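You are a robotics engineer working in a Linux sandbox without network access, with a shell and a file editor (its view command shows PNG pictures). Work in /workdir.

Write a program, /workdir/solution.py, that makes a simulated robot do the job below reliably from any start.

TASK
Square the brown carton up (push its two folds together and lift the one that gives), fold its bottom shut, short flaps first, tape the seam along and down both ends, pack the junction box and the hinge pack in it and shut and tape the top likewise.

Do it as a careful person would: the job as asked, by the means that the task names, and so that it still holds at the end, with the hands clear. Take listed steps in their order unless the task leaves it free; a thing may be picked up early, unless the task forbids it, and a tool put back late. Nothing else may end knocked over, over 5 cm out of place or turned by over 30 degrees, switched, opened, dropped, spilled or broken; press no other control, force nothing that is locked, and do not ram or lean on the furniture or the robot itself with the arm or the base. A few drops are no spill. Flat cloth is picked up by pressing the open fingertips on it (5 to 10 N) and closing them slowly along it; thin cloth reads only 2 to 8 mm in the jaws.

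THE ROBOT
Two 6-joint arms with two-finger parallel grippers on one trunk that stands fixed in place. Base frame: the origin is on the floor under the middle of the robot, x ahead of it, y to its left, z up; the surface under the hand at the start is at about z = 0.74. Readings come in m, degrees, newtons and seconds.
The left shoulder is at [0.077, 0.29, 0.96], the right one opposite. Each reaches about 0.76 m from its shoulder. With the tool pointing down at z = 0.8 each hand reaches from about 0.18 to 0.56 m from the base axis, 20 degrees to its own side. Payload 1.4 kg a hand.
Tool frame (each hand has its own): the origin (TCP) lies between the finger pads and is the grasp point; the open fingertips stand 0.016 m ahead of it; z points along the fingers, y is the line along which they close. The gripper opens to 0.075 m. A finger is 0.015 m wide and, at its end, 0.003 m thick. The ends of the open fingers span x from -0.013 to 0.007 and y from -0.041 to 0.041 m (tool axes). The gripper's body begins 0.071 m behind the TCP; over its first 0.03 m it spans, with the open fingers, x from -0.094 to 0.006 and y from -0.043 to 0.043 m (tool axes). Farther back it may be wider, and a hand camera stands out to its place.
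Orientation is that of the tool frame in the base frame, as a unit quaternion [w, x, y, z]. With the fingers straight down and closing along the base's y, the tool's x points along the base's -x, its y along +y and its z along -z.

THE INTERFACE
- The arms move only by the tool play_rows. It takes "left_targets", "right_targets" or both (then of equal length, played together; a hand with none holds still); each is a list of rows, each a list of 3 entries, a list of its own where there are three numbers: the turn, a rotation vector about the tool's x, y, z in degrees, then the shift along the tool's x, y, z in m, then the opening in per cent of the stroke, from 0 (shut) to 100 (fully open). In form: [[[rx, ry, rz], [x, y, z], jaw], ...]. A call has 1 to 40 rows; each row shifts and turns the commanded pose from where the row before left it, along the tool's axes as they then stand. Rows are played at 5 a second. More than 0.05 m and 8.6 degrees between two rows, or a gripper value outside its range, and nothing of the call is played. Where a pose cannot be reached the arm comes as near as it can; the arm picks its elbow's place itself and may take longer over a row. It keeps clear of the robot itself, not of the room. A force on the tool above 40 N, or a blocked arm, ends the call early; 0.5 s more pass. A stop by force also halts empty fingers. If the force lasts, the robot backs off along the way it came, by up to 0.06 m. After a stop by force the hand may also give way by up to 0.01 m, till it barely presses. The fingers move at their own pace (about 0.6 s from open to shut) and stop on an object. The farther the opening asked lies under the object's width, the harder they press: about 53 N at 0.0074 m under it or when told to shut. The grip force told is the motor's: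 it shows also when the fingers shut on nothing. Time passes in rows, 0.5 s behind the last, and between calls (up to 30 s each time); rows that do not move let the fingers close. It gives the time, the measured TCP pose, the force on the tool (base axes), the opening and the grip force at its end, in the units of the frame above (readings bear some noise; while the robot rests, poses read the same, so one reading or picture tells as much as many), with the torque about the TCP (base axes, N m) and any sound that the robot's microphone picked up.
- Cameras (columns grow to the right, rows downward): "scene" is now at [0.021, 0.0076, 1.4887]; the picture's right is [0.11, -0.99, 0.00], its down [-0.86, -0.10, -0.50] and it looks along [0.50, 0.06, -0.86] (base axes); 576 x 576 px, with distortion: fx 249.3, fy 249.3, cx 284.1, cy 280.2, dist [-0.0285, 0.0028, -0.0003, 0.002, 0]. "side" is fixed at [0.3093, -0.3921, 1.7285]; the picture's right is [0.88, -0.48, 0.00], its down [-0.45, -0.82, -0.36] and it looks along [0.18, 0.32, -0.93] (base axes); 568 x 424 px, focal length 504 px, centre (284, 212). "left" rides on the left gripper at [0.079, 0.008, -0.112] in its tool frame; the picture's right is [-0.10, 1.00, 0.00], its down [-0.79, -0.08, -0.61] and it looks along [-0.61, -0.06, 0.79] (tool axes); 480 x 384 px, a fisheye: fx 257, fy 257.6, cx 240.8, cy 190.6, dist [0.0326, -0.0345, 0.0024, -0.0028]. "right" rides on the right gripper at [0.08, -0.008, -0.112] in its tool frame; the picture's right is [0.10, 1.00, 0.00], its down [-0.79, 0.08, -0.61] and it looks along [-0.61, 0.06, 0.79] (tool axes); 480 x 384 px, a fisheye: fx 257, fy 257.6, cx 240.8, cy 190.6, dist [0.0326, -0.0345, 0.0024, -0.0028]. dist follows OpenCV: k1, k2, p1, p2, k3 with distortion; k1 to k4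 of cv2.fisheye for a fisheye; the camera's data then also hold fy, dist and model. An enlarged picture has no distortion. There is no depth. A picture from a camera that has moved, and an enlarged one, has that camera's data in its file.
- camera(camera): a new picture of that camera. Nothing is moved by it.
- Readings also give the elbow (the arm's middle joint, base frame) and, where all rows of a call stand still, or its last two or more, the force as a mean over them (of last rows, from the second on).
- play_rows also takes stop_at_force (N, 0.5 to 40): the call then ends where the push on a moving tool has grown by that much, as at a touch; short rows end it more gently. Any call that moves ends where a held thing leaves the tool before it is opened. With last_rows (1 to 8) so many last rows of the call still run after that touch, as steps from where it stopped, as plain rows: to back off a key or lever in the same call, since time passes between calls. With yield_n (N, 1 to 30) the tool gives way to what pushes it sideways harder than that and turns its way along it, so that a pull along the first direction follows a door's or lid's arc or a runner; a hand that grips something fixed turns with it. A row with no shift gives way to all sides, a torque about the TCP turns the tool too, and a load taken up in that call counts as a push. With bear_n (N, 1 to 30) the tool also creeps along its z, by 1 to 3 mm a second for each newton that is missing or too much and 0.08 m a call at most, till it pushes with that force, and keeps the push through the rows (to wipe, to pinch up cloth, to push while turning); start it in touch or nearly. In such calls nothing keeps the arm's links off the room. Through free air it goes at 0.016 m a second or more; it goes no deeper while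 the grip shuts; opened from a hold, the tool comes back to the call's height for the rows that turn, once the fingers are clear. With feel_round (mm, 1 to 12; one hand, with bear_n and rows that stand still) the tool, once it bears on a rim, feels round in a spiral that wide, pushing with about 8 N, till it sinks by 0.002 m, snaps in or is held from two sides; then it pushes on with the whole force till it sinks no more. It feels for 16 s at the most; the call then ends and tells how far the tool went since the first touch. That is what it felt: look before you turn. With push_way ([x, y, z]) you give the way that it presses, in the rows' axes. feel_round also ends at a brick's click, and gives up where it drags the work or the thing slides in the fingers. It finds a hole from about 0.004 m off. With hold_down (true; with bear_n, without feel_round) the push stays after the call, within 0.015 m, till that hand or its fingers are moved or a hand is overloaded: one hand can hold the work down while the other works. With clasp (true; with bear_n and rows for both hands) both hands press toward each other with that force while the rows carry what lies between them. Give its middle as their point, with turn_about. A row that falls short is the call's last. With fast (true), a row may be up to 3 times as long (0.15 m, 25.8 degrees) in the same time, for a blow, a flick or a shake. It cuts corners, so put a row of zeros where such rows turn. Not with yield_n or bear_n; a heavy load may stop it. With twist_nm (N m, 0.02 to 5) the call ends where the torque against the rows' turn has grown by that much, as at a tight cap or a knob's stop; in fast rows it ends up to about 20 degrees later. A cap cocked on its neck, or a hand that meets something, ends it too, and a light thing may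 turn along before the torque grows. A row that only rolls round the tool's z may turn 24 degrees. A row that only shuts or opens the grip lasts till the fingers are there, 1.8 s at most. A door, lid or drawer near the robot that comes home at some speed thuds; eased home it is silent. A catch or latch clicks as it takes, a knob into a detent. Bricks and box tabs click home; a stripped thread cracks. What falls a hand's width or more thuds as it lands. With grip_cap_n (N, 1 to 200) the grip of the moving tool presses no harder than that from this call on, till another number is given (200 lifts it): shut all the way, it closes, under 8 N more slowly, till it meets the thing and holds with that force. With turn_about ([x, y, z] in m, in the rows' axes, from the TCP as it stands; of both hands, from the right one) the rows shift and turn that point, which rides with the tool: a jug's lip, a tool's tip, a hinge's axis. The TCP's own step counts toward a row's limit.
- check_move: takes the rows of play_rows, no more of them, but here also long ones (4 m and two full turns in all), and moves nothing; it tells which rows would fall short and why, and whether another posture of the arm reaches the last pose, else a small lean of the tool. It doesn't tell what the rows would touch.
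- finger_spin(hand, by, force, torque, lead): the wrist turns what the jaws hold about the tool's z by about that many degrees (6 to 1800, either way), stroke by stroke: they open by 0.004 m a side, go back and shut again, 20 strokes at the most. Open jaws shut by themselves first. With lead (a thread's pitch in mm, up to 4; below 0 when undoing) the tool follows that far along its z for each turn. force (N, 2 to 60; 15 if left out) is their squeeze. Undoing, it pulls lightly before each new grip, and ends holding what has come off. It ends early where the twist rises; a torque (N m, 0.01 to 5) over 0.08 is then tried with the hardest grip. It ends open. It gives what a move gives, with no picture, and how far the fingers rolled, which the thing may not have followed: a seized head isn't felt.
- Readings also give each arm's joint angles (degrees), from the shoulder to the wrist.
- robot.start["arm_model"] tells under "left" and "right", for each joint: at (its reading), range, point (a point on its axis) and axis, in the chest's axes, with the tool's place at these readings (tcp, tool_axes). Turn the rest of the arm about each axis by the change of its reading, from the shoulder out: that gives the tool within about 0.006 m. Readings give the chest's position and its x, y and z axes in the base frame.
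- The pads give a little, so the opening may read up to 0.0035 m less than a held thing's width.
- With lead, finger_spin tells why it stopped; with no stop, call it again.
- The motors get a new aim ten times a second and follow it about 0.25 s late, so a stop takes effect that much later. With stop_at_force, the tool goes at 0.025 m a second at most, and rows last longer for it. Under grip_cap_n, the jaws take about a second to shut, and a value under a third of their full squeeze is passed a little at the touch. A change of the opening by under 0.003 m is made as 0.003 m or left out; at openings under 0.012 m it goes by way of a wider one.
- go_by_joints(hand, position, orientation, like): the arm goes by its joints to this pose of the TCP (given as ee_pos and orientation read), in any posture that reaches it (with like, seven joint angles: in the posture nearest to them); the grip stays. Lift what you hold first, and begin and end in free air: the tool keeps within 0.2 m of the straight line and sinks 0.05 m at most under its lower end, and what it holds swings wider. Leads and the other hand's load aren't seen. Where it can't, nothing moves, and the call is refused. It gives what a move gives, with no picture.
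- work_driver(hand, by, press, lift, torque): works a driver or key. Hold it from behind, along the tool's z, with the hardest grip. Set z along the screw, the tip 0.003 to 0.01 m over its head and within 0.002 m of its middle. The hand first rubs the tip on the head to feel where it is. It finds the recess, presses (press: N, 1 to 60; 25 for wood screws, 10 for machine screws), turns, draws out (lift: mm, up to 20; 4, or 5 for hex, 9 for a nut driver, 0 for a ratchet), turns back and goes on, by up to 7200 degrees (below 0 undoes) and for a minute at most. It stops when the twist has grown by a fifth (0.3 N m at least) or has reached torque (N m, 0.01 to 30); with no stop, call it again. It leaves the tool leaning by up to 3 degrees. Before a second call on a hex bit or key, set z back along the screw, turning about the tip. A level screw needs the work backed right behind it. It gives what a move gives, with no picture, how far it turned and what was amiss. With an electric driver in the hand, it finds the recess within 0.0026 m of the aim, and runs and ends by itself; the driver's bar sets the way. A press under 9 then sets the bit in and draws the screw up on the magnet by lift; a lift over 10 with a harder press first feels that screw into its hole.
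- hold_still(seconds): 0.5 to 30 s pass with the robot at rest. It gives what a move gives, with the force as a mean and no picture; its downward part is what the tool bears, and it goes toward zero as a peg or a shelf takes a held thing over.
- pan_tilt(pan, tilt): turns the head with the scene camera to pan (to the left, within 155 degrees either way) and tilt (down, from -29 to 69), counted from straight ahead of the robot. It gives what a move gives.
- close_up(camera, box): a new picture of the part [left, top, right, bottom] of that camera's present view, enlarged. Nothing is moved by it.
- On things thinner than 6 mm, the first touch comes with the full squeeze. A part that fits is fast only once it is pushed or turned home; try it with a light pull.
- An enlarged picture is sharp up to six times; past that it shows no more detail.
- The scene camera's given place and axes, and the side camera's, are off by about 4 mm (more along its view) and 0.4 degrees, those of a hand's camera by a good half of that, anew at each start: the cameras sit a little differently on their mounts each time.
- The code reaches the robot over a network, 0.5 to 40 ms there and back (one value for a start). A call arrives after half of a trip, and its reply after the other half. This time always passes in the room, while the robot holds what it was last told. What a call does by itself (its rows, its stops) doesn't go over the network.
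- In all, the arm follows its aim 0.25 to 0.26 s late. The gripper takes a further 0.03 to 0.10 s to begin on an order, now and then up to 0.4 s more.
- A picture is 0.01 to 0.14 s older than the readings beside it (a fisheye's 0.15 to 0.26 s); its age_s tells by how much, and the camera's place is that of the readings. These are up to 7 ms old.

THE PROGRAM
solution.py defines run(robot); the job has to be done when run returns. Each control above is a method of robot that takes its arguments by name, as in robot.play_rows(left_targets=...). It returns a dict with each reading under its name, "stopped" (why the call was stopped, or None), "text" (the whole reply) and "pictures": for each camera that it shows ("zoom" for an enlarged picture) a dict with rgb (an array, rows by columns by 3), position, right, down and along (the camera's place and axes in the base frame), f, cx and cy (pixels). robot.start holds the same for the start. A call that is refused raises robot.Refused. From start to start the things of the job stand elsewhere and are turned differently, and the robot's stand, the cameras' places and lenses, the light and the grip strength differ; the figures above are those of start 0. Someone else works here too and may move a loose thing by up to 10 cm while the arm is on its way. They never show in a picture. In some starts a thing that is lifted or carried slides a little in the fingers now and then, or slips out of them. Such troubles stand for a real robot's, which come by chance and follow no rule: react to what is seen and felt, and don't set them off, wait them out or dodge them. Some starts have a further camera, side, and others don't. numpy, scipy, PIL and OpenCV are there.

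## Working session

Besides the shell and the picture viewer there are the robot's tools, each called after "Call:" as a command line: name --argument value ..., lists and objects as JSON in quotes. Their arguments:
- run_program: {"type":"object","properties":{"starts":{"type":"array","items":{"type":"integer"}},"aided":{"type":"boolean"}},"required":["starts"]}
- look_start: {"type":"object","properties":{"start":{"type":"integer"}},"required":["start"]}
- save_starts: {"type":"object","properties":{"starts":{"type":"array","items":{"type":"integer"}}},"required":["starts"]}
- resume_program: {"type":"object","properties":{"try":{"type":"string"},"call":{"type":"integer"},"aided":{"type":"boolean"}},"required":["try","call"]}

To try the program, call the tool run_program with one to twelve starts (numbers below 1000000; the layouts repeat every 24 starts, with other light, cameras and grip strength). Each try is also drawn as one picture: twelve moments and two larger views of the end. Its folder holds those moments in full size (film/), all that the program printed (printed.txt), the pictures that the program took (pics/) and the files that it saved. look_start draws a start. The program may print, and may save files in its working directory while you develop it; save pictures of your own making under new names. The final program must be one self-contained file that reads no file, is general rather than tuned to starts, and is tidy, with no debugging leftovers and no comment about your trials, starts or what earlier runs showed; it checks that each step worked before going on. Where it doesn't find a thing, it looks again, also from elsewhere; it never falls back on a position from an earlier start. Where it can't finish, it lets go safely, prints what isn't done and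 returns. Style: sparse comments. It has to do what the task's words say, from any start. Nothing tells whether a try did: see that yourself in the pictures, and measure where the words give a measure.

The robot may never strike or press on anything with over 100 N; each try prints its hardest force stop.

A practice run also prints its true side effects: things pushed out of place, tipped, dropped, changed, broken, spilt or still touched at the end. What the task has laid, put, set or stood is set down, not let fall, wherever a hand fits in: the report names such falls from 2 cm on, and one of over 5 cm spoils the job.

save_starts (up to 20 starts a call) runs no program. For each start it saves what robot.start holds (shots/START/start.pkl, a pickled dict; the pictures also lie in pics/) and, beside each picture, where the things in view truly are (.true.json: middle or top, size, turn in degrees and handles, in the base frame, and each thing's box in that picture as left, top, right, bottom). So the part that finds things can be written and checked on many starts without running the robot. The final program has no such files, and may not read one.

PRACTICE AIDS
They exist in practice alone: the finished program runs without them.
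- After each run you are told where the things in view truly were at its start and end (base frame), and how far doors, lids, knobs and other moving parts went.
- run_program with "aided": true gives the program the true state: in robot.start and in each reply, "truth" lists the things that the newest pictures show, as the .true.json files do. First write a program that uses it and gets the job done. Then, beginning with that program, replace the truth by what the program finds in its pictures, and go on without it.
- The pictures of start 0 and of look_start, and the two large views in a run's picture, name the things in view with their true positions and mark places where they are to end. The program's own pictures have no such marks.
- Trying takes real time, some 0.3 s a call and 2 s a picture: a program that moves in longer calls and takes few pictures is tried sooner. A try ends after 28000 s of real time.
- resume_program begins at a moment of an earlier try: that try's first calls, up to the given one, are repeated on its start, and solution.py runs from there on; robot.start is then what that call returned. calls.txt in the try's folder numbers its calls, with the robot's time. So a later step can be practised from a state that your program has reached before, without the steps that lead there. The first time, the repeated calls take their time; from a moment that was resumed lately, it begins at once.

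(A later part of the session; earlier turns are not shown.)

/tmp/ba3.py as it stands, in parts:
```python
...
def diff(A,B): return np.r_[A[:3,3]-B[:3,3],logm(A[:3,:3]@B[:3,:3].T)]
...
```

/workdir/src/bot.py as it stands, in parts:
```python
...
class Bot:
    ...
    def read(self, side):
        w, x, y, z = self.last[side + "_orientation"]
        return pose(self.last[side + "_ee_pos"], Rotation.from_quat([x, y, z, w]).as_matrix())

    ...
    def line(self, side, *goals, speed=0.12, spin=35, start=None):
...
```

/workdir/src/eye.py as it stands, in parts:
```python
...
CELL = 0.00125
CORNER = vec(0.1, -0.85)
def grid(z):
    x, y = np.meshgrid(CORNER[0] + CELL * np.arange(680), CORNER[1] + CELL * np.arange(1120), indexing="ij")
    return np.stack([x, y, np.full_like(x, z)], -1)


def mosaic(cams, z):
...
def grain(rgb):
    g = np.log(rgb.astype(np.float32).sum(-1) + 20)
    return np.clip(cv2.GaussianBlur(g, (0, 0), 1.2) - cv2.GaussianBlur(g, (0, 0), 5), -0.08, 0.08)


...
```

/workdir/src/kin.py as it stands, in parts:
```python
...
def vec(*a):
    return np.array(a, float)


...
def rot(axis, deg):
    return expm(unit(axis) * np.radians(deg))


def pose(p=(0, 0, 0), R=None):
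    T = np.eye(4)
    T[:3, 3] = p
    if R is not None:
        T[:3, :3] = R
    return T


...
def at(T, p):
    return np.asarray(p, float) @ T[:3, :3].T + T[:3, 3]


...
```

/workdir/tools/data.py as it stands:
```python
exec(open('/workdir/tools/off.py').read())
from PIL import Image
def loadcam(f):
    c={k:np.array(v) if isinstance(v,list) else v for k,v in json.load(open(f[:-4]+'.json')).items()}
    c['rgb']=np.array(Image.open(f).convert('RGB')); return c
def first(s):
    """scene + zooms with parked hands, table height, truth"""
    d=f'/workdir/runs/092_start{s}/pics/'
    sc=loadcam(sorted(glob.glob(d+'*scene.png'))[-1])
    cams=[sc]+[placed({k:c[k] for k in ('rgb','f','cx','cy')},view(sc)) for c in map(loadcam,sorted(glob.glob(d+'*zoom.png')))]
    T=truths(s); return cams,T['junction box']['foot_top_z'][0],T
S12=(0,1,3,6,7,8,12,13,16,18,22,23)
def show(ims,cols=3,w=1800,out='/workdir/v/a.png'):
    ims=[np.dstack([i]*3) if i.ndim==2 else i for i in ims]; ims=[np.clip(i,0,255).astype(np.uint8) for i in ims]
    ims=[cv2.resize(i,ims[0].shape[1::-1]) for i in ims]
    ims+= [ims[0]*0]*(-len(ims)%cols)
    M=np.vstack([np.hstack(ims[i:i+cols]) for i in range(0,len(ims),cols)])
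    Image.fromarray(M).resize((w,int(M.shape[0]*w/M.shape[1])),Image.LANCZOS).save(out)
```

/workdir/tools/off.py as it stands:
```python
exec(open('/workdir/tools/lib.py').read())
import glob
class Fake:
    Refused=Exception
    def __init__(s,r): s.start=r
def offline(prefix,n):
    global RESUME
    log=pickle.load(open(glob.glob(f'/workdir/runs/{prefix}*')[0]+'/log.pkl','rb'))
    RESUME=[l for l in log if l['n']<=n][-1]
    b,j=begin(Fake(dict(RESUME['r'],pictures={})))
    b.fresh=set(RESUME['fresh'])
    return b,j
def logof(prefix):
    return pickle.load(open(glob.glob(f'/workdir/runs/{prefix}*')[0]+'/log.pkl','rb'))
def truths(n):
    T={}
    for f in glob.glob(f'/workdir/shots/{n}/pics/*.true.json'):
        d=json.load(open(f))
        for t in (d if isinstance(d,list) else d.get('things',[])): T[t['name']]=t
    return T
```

View /workdir/v/a.png

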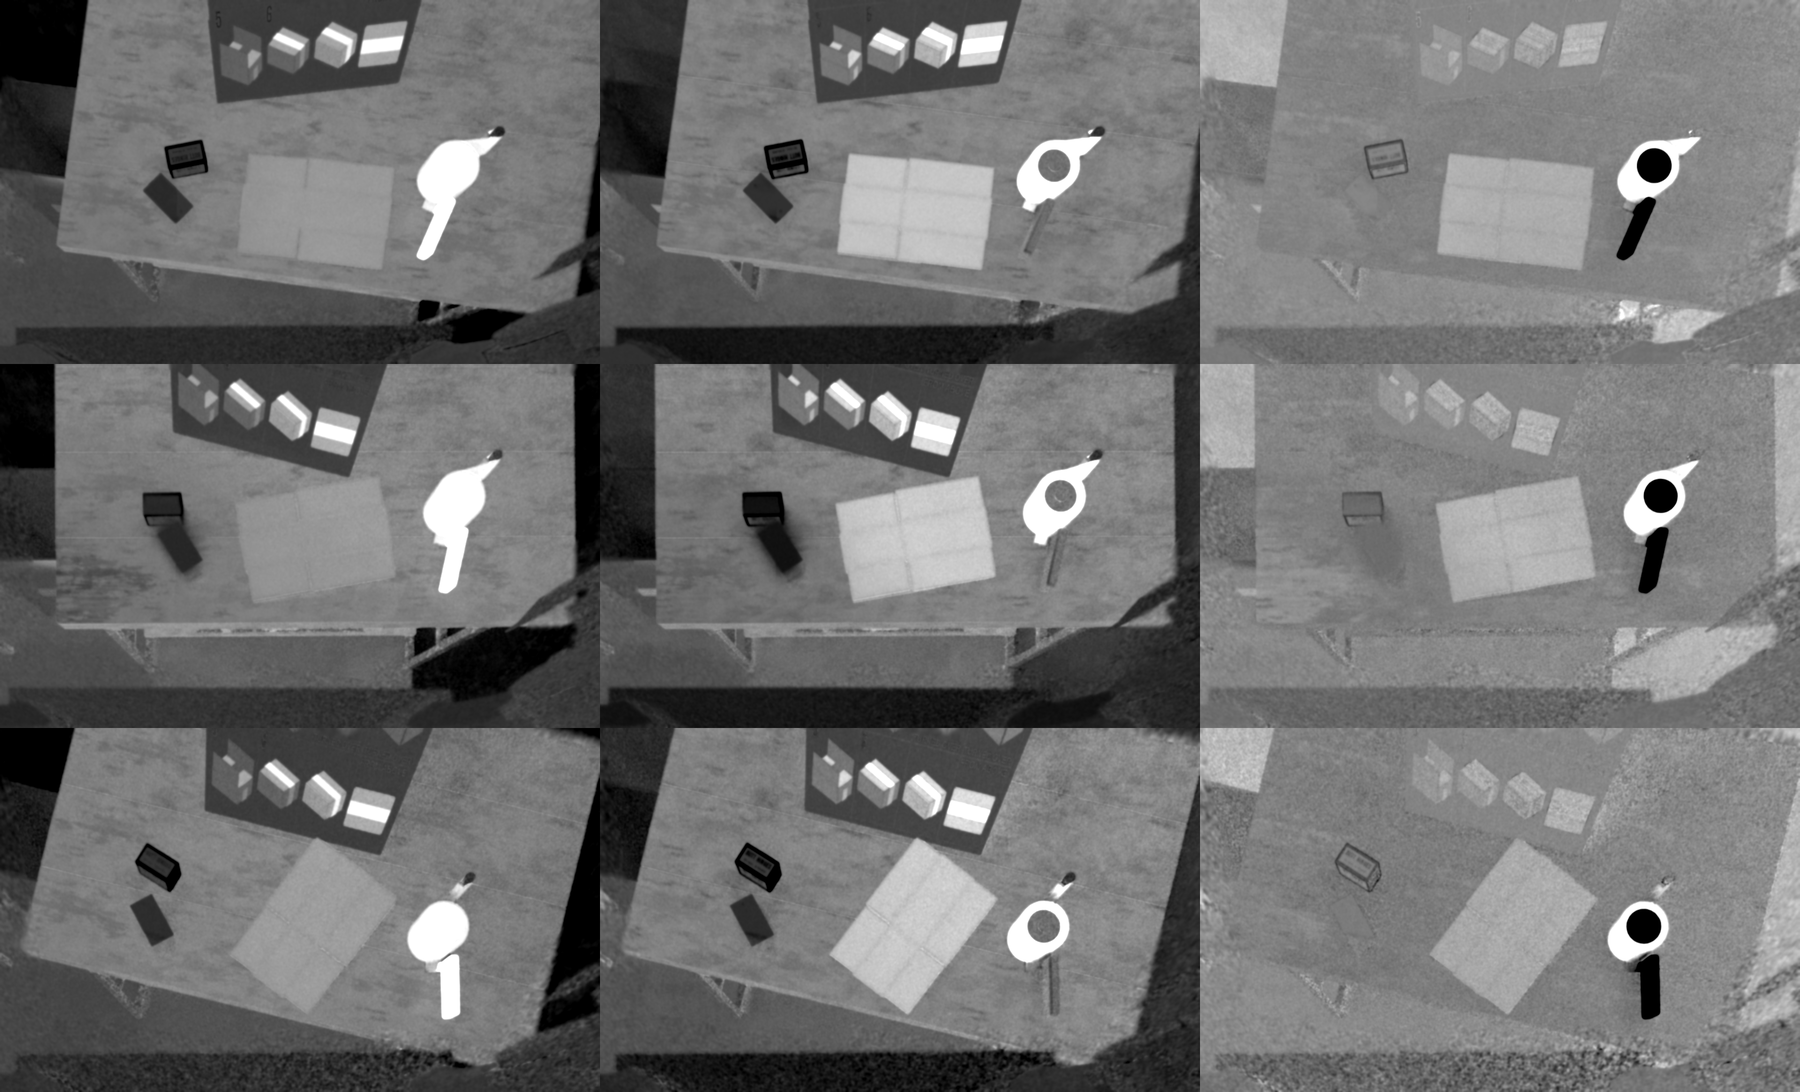

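```bash
cd /workdir && python3 - <<'E'
exec(open('tools/data.py').read())
ims=[];raw=[]
for f in ['089_start10/pics/201','089_start10/pics/265','090_start10/pics/278','090_start10/pics/305','090_start10/pics/326']:
    c=loadcam('runs/'+f+'_zoom.png'); L=np.log(cv2.GaussianBlur(c['rgb'].astype(np.float32),(0,0),1.5)+3)
    a,b=L[...,0]-L[...,1],L[...,1]-L[...,2]
    raw.append(c['rgb']); ims.append(128+(b-0.21)*400)
show(raw+ims,5,2000)
cams,z,T=first(0)
for s in S12:
    cams,z,T=first(s)
    m=mosaic(cams,z); L=np.log(cv2.GaussianBlur(m.astype(np.float32),(0,0),1.5)+3); C=-np.diff(L)
    t=np.median(C[200:480,300:900].reshape(-1,2),0); C=C-t
    print(s,t.round(2),'red',np.median(C[(C[...,0]>0.3)&(C[...,1]<0.1)],0).round(2),'orange',np.median(C[(C[...,1]>0.35)],0).round(2),'blue',C[150:520,600:950].reshape(-1,2)[np.argsort(C[150:520,600:950].sum(-1).ravel())[200]].round(2), T.get('leaflet',{}).get('centre'),T.get('leaflet',{}).get('yaw'))
E
```

```text
0 [0.08 0.17] red [ 0.95 -0.04] orange [0.27 0.62] blue [-0.43 -0.52] None None
1 [0.15 0.16] red [ 0.95 -0.02] orange [0.3  0.69] blue [-0.54 -0.6 ] None None
3 [0.17 0.22] red [ 0.93 -0.03] orange [0.29 0.63] blue [-0.25 -0.35] None None
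6 [0.16 0.2 ] red [ 0.96 -0.03] orange [0.29 0.62] blue [-0.41 -0.51] None None
7 [0.17 0.22] red [ 0.91 -0.03] orange [0.29 0.6 ] blue [-0.33 -0.43] None None
8 [0.18 0.2 ] red [ 0.9  -0.05] orange [0.28 0.6 ] blue [-0.44 -0.5 ] None None
12 [0.15 0.22] red [ 0.93 -0.03] orange [0.29 0.62] blue [-0.29 -0.4 ] None None
13 [0.14 0.19] red [ 0.92 -0.04] orange [0.28 0.6 ] blue [-0.42 -0.52] None None
16 [0.15 0.2 ] red [ 0.94 -0.03] orange [0.29 0.63] blue [-0.49 -0.57] None None
18 [0.23 0.28] red [ 0.95 -0.01] orange [0.29 0.61] blue [-0.43 -0.52] [0.656, -0.202, 0.873] -95.0
22 [0.18 0.18] red [ 0.91 -0.04] orange [0.27 0.59] blue [-0.55 -0.58] None None
23 [0.19 0.18] red [ 0.94 -0.03] orange [0.3 0.6] blue [-0.41 -0.5 ] [0.762, -0.273, 0.875] -96.0
```

View /workdir/v/a.png

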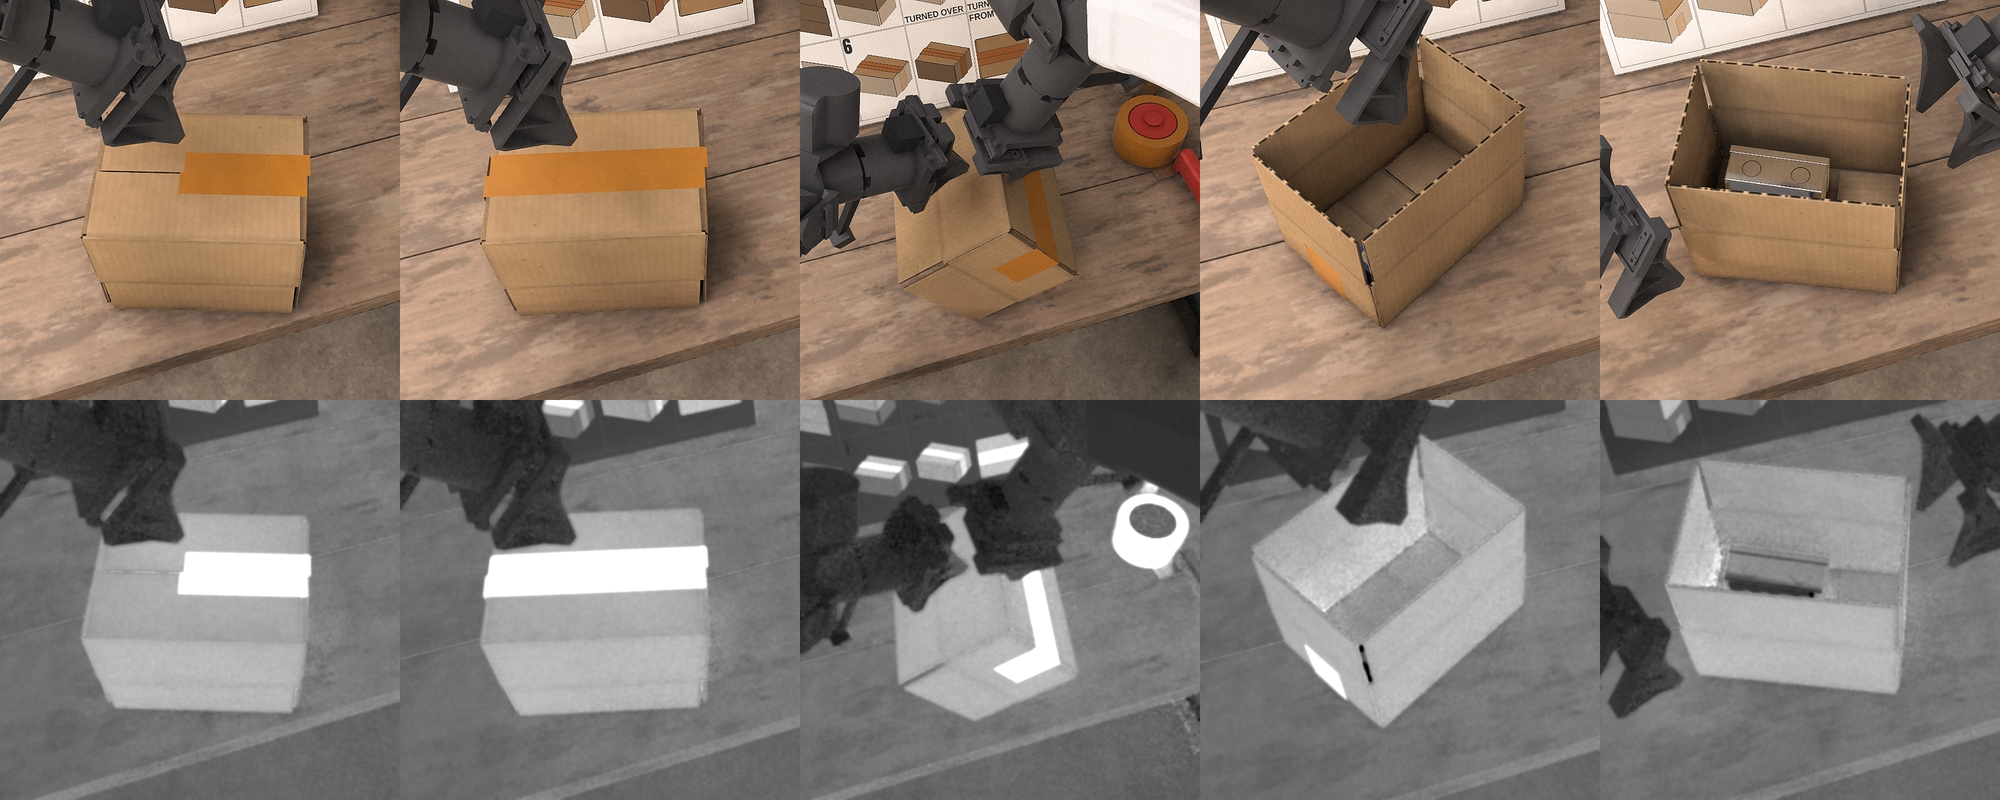

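```bash
cd /workdir && cat > /tmp/v1.py <<'E'
TINTS = dict(wood=(0, 0), card=(0.045, 0.14), tape=(0.29, 0.62), red=(0.93, -0.03), grey=(-0.11, -0.125), blue=(-0.3, -0.38))


def tint(rgb, blur=1.3):
    return -np.diff(np.log(cv2.GaussianBlur(rgb.astype(np.float32), (0, 0), blur) + 3))


def kinds(rgb, wood):
    return np.linalg.norm((tint(rgb) - wood)[..., None, :] - np.float32(list(TINTS.values())), axis=-1).argmin(-1)
E
python3 - <<'E'
exec(open('tools/data.py').read()); exec(open('/tmp/v1.py').read())
PAL=np.array([(90,60,40),(230,190,90),(255,120,0),(255,0,0),(200,200,200),(0,60,255)])
ims=[];raw=[]
for s in S12:
    cams,z,T=first(s)
    m=mosaic(cams,z); wood=np.median(tint(m)[200:480,300:900].reshape(-1,2),0)
    for _ in range(3):
        t=tint(m)[200:480].reshape(-1,2); wood=np.median(t[np.linalg.norm(t-wood,axis=1)<0.06],0)
    ims.append(PAL[kinds(m,wood)][::-1,::-1])
    c=(vec(*T['junction box']['centre'])+T['hinge pack']['centre'])/2; i,j=((c[:2]-CORNER)/CELL).astype(int)
    raw.append(m[i-85:i+115,j-100:j+100][::-1,::-1])
show(ims,4,1800); show(raw,6,1800,'v/b.png')
E
```

```text
(no output)
```

View /workdir/v/a.png

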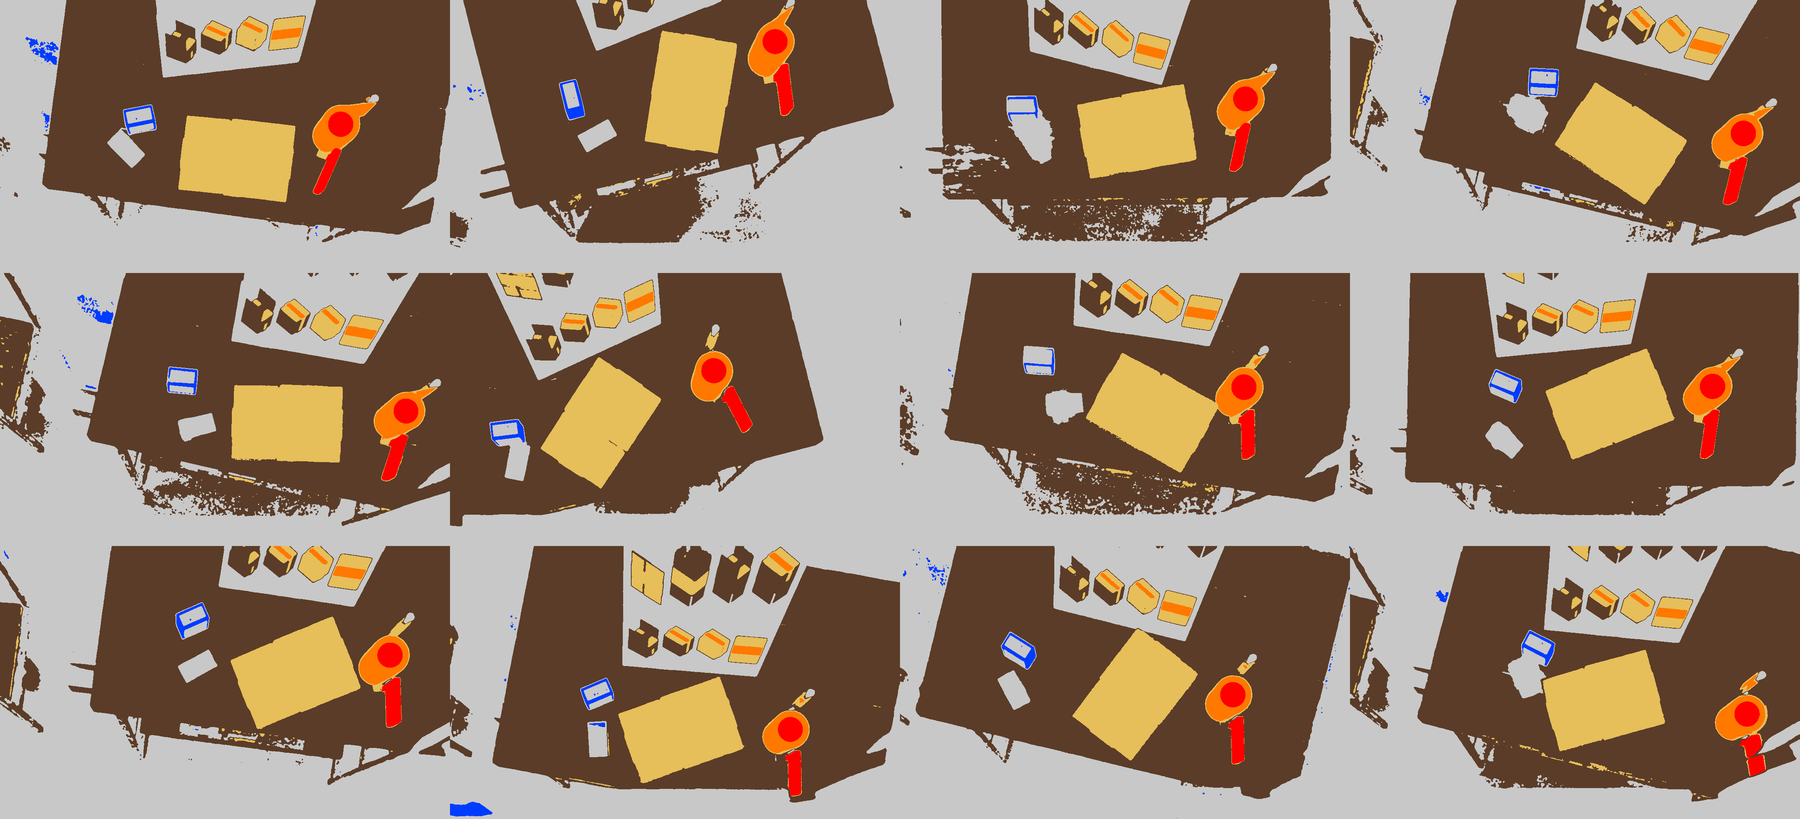

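View /workdir/v/b.png

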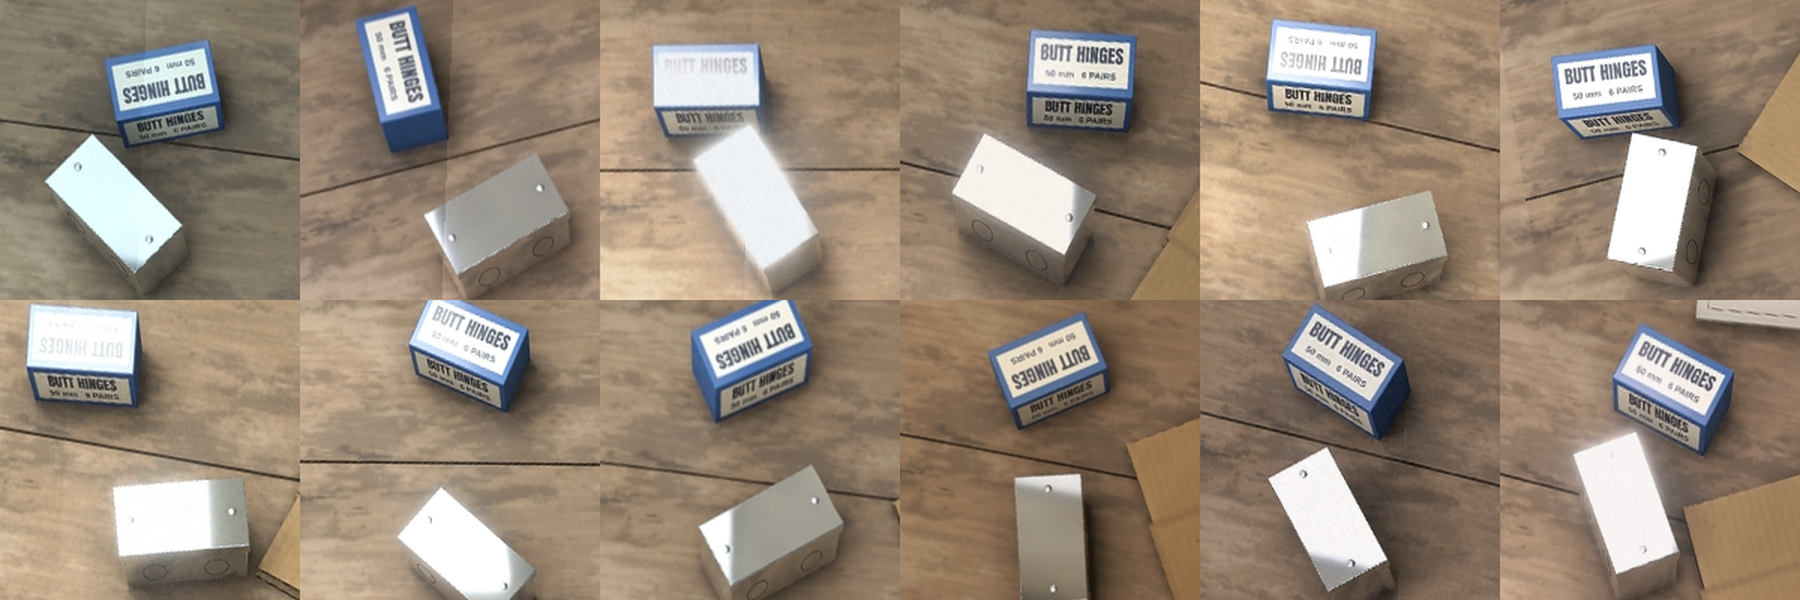

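```bash
cd /workdir && cat > /tmp/v2.py <<'E'
exec(open('tools/data.py').read()); exec(open('/tmp/v1.py').read())
def pick(top,P):
    ij=((P[...,:2]-CORNER)/CELL).astype(np.float32)
    return cv2.remap(top,ij[...,1],ij[...,0],cv2.INTER_LINEAR,borderMode=cv2.BORDER_REPLICATE)
def front_edge(top, inside):
    light = cv2.GaussianBlur(np.log(top.sum(-1, dtype=np.float32) + 20), (0, 0), 1)
    ds = np.arange(0, 0.33, 0.002)
    lattice = np.stack([*np.meshgrid(-ds, np.linspace(-0.35, 0.4, 150), indexing="ij"), np.zeros((len(ds), 150))], -1)
    strip = lambda yaw,ahead=0: pick(light, at(pose(inside, rot(Z, yaw)), lattice+X*ahead))
    yaw = max(np.arange(-40, 40, 0.25), key=lambda yaw: (np.diff(np.median(strip(yaw,0.08), 1)) ** 2).clip(0,0.01).sum())
    s = cv2.medianBlur(strip(yaw), 5)
    step = np.median(abs(s[6:] - s[:-6]), 1)
    return yaw, ds[6:], step
ims=[]
for s in S12:
    cams,z,T=first(s)
    m=mosaic(cams,z); c=T['brown carton inside']; C=pose([*c['top'][:2],z],rot(Z,c['yaw']))@pose([0.07,0.0397,0])
    t=time.time(); yaw,ds,step=front_edge(m,C[:3,3]); k=np.argmax(step>0.1)
    print(s,yaw,round(time.time()-t,2),step[:max(k-3,1)].max().round(2),step[k-2:k+12].round(2))
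    E=pose(C[:3,3],rot(Z,yaw))@pose(-X*ds[k]); p=[tuple(((at(E,Y*v)[:2]-CORNER)/CELL).astype(int)[::-1].tolist()) for v in(-.8,.8)]
    cv2.line(m,*p,(0,255,0),2); ims.append(m[::-1,::-1])
show(ims,4,1800)
E
python3 /tmp/v2.py
```

```text
0 -7.75 0.34 0.05 [0.02 0.05 0.1  0.14 0.14 0.14 0.12 0.07 0.08 0.1  0.11 0.11 0.1  0.07]
1 14.5 0.32 0.27 []
3 -1.0 0.32 0.09 [0.05 0.09 0.15 0.24 0.31 0.43 0.49 0.6  0.62 0.62 0.61 0.54 0.52 0.5 ]
6 -15.5 0.31 0.06 [0.07 0.08 0.13 0.19 0.19 0.28 0.41 0.47 0.49 0.49 0.5  0.49 0.37 0.35]
7 -12.5 0.32 0.08 [0.09 0.08 0.1  0.08 0.06 0.07 0.06 0.05 0.06 0.06 0.07 0.06 0.06 0.06]
8 13.25 0.32 0.06 [0.05 0.06 0.11 0.21 0.34 0.45 0.48 0.44 0.32 0.19 0.19 0.22 0.24 0.23]
12 -10.5 0.32 0.07 [0.06 0.09 0.13 0.3  0.46 0.56 0.61 0.61 0.54 0.46 0.43 0.27 0.41 0.46]
13 19.5 0.35 0.05 [0.02 0.09 0.13 0.19 0.36 0.47 0.36 0.27 0.23 0.16 0.22 0.32 0.37 0.32]
16 -8.5 0.38 0.06 [0.05 0.09 0.12 0.14 0.18 0.2  0.22 0.21 0.24 0.27 0.35 0.52 0.57 0.6 ]
18 -5.25 0.35 0.09 [0.05 0.07 0.12 0.14 0.16 0.11 0.15 0.17 0.17 0.1  0.07 0.04 0.02 0.02]
22 -13.5 0.34 0.03 [0.05 0.08 0.15 0.15 0.06 0.05 0.04 0.04 0.03 0.03 0.03 0.03 0.03 0.03]
23 -14.0 0.38 0.05 [0.04 0.06 0.12 0.27 0.35 0.37 0.37 0.35 0.33 0.22 0.2  0.16 0.14 0.11]
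```

View /workdir/v/a.png

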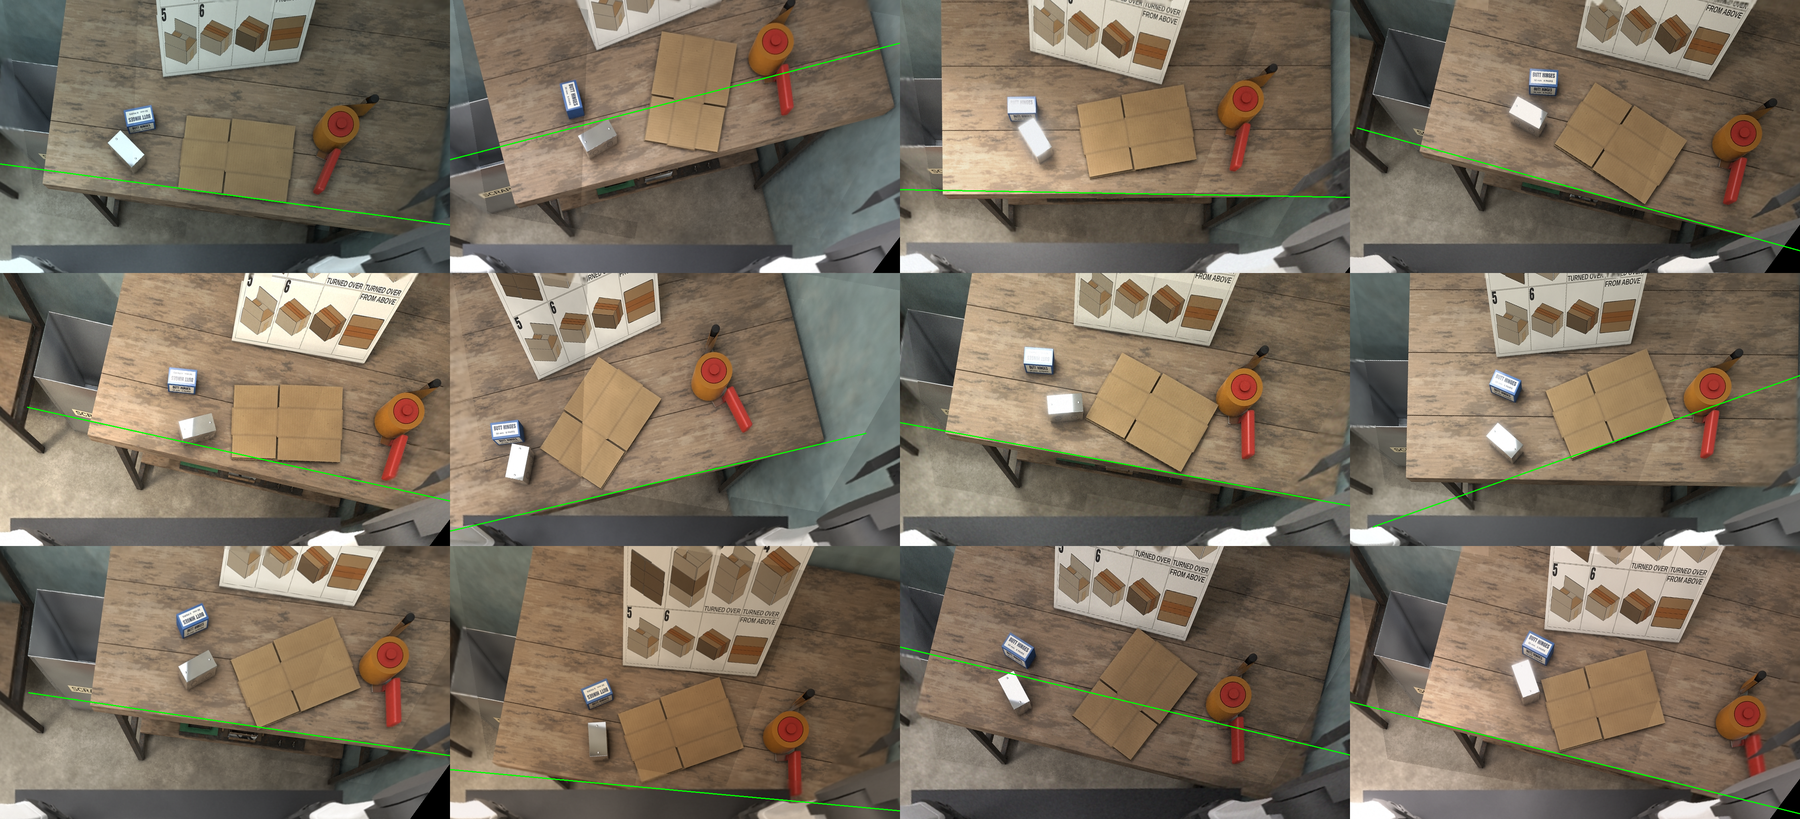

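```bash
cd /workdir && cat > /tmp/v2.py <<'E'
exec(open('tools/data.py').read()); exec(open('/tmp/v1.py').read())
def pick(top,P):
    ij=((P[...,:2]-CORNER)/CELL).astype(np.float32)
    return cv2.remap(top,ij[...,1],ij[...,0],cv2.INTER_NEAREST,borderMode=cv2.BORDER_REPLICATE)
def front_edge(top, wood, inside):
    k=kinds(top,wood); hide=cv2.dilate(cv2.erode(np.uint8((k>0)&(k<4)),np.ones((15,15))),np.ones((27,27)))
    F = np.dstack([tint(top) - wood, np.log(top.sum(-1, dtype=np.float32) + 20) / 5,hide]).astype(np.float32)
    ds = np.arange(-0.1, 0.33, 0.002)
    lattice = np.stack(np.broadcast_arrays(-ds[:,None], np.linspace(-0.4, 0.45, 170), 0), -1)
    def profile(yaw):
        s=pick(F, at(pose(inside, rot(Z, yaw)), lattice))
        return np.nanmedian(np.where(s[...,3:]>0,np.nan,s[...,:3]),1)
    yaw = max(np.arange(-40, 40, 0.5), key=lambda yaw: (np.diff(profile(yaw),axis=0) ** 2).clip(0,0.0004).sum())
    from scipy.ndimage import median_filter
    p=median_filter(profile(yaw),(7,1))
    return yaw, ds[8:], np.linalg.norm(p[8:]-p[:-8],axis=1)*(ds[8:]>0.08)
ims=[]
for s in S12:
    cams,z,T=first(s)
    m=mosaic(cams,z); c=T['brown carton inside']; C=pose([*c['top'][:2],z],rot(Z,c['yaw']))@pose([0.07,0.0397,0])
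    wood=np.median(tint(m)[200:480,300:900].reshape(-1,2),0)
    for _ in range(3):
        t=tint(m)[200:480].reshape(-1,2); wood=np.median(t[np.linalg.norm(t-wood,axis=1)<0.06],0)
    t=time.time(); yaw,ds,step=front_edge(m,wood,C[:3,3]); k=np.argmax(step>0.035)
    print(s,yaw,round(time.time()-t,2),step[:max(k-4,1)].max().round(3),(step[k-4:k+12]*1000).round())
    E=pose(C[:3,3],rot(Z,yaw))@pose(-X*ds[k]); p=[tuple(((at(E,Y*v)[:2]-CORNER)/CELL).astype(int)[::-1].tolist()) for v in(-.8,.8)]
    cv2.line(m,*p,(0,255,0),2); ims.append(m[::-1,::-1])
show(ims,4,1400)
E
python3 /tmp/v2.py
```

```text
0 20.0 1.08 0.0 [ 0.  0.  0.  0. 37. 46. 49. 52. 48. 38. 37. 33. 24. 13.  8.  6.]
1 14.5 1.02 0.016 [  3.   3.   3.  18.  76.  82.  84.  85.  85.  85.  84.  66. 122. 128. 140. 152.]
3 0.5 1.06 0.024 [  1.   2.   5.   6.  71. 108. 111. 110. 110. 109. 106. 122. 154. 129. 127. 127.]
6 17.0 0.96 0.024 [19. 12. 18. 34. 39. 41. 37. 27. 23. 23. 11. 11. 17. 17. 19. 23.]
7 -13.0 0.98 0.0 [10. 11. 19. 20. 36. 39. 40. 41. 41. 39. 30. 32. 20. 19. 18. 17.]
8 14.5 0.97 0.014 [ 15.  15.  17.  24.  51.  82.  78.  79.  78.  75.  65.  74.  83. 100. 100. 100.]
12 -9.5 1.05 0.016 [  7.   7.   6.   7.  38. 102. 121. 124. 126. 125. 123. 121.  97.  92. 107. 131.]
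13 -0.5 1.03 0.017 [  5.   5.   5.   5.  36. 117. 132. 135. 137. 138. 139. 145. 124. 107. 112. 112.]
16 -7.5 1.09 0.013 [  6.   4.   4.  18.  54.  56.  57.  57.  57.  57.  57.  51. 141. 142. 142. 147.]
18 39.5 1.04 0.0 [ 0.  0.  0.  0. 42. 64. 64. 72. 77. 73. 43. 32. 31. 16. 16. 16.]
22 26.0 1.0 0.0 [ 0.  0. 19. 24. 40. 40. 37. 31. 31. 29. 26. 18.  8.  9. 11. 16.]
23 -14.5 1.05 0.011 [  8.   8.   9.  29.  76.  83.  84.  88.  88.  88. 118. 100.  55.  52.  78. 112.]
```

View /workdir/v/a.png

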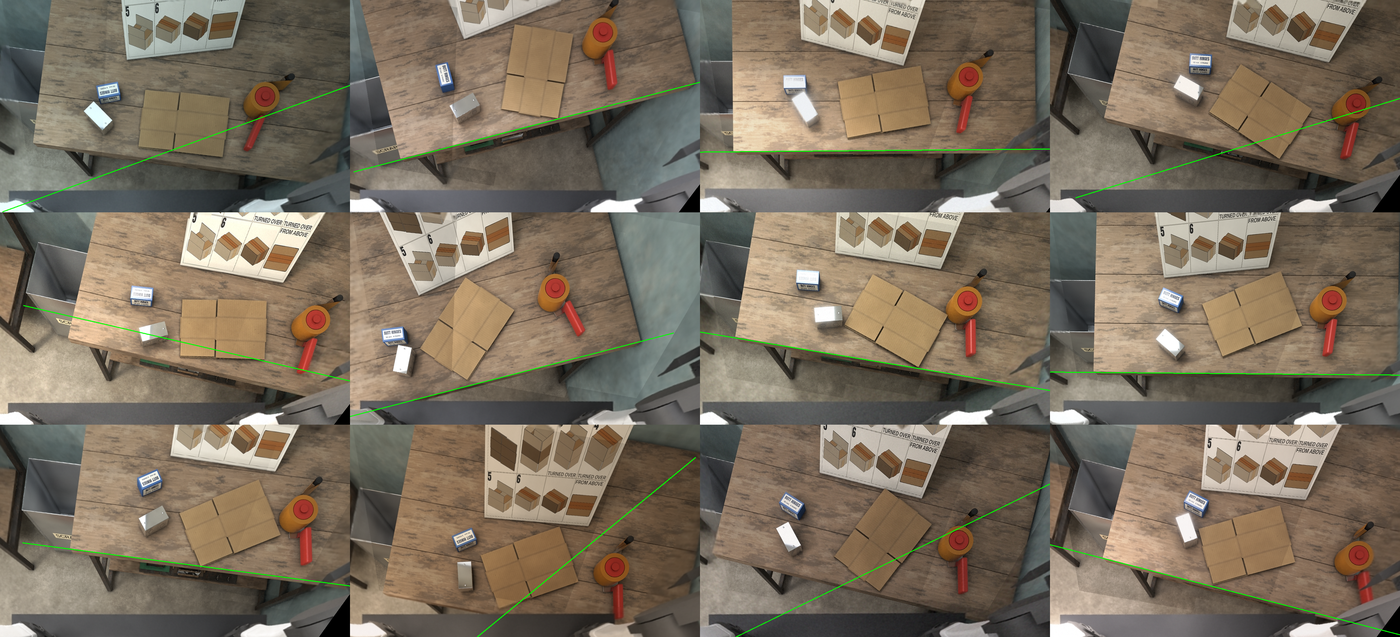

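```bash
cd /workdir && python3 - <<'E'
s=open('/tmp/v2.py').read()
a=s.index('def front_edge'); b=s.index('ims=[]')
s=s[:a]+'''def front_edge(top, wood, inside):
    bare = cv2.erode(np.uint8(kinds(top,wood)==0), np.ones((25, 25))) > 0
    bare &= grid(0)[...,0]>inside[0]-0.05
    dx, dy = np.gradient(grain(top))
    yaw = np.degrees(np.angle(((dx + 1j * dy)[bare] ** 2).sum())) / 2
    calm = cv2.medianBlur(top, 9)
    shade = np.dstack([tint(calm), np.log(calm.sum(-1, dtype=np.float32) + 20) / 5])
    back = np.arange(0, 0.35, 0.002)
    lattice = np.stack(np.broadcast_arrays(-back[:, None], np.linspace(-0.4, 0.45, 170), 0), -1)
    strip = pick(shade, at(pose(inside, rot(Z, yaw)), lattice))
    return yaw, back[6:], np.percentile(np.linalg.norm(strip[6:] - strip[:-6], axis=-1), 30, axis=1)
'''+s[b:].replace('0.035','0.028')
open('/tmp/v2.py','w').write(s)
E
python3 /tmp/v2.py
```

```text
0 -7.802915 0.26 0.018 [  9.   9.   8.  13.  37.  70.  78.  80.  79.  76.  46.  40.  75. 105. 129. 138.]
1 16.421417 0.26 0.018 [21. 24. 26. 27. 29. 28. 29. 28. 28. 29. 59. 69. 69. 60. 38. 29.]
3 0.8508714 0.25 0.016 [  9.  10.  10.  18.  56.  72.  79.  79.  42.  34.  31.  65. 130. 129. 118.  57.]
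6 -15.114573 0.25 0.012 [14. 18. 21. 23. 39. 94. 91. 77. 89. 85. 93. 64. 31. 33. 37. 35.]
7 -13.869566 0.27 0.013 [ 10.  12.  18.  27.  34.  42.  55.  68.  67.  68.  70.  85. 102.  92.  73.  36.]
8 16.647118 0.25 0.011 [11. 12. 12. 17. 33. 44. 49. 53. 39. 21. 14. 11. 10. 11.  9.  8.]
12 -10.696546 0.26 0.013 [ 11.  11.  15.  24.  45.  72.  95.  74. 112.  93.  82.  94.  41.  75.  84.  65.]
13 -0.09615535 0.29 0.013 [  8.   9.  10.  14.  33. 104. 114. 112.  61.  57.  60.  78. 108. 115. 111.  86.]
16 -7.252406 0.26 0.012 [  9.   9.   9.  15.  36.  43.  46.  45.  42.  26.  14.  22. 109. 131. 148. 154.]
18 -11.069027 0.25 0.007 []
22 -14.727519 0.25 0.014 [ 12.  12.  16.  22.  45.  69.  71.  68.  68.  67.  67.  69. 109. 106.  72.  46.]
23 -15.5506735 0.29 0.012 [10. 12. 14. 19. 31. 67. 81. 89. 75. 55. 53. 48. 40. 46. 69. 94.]
```

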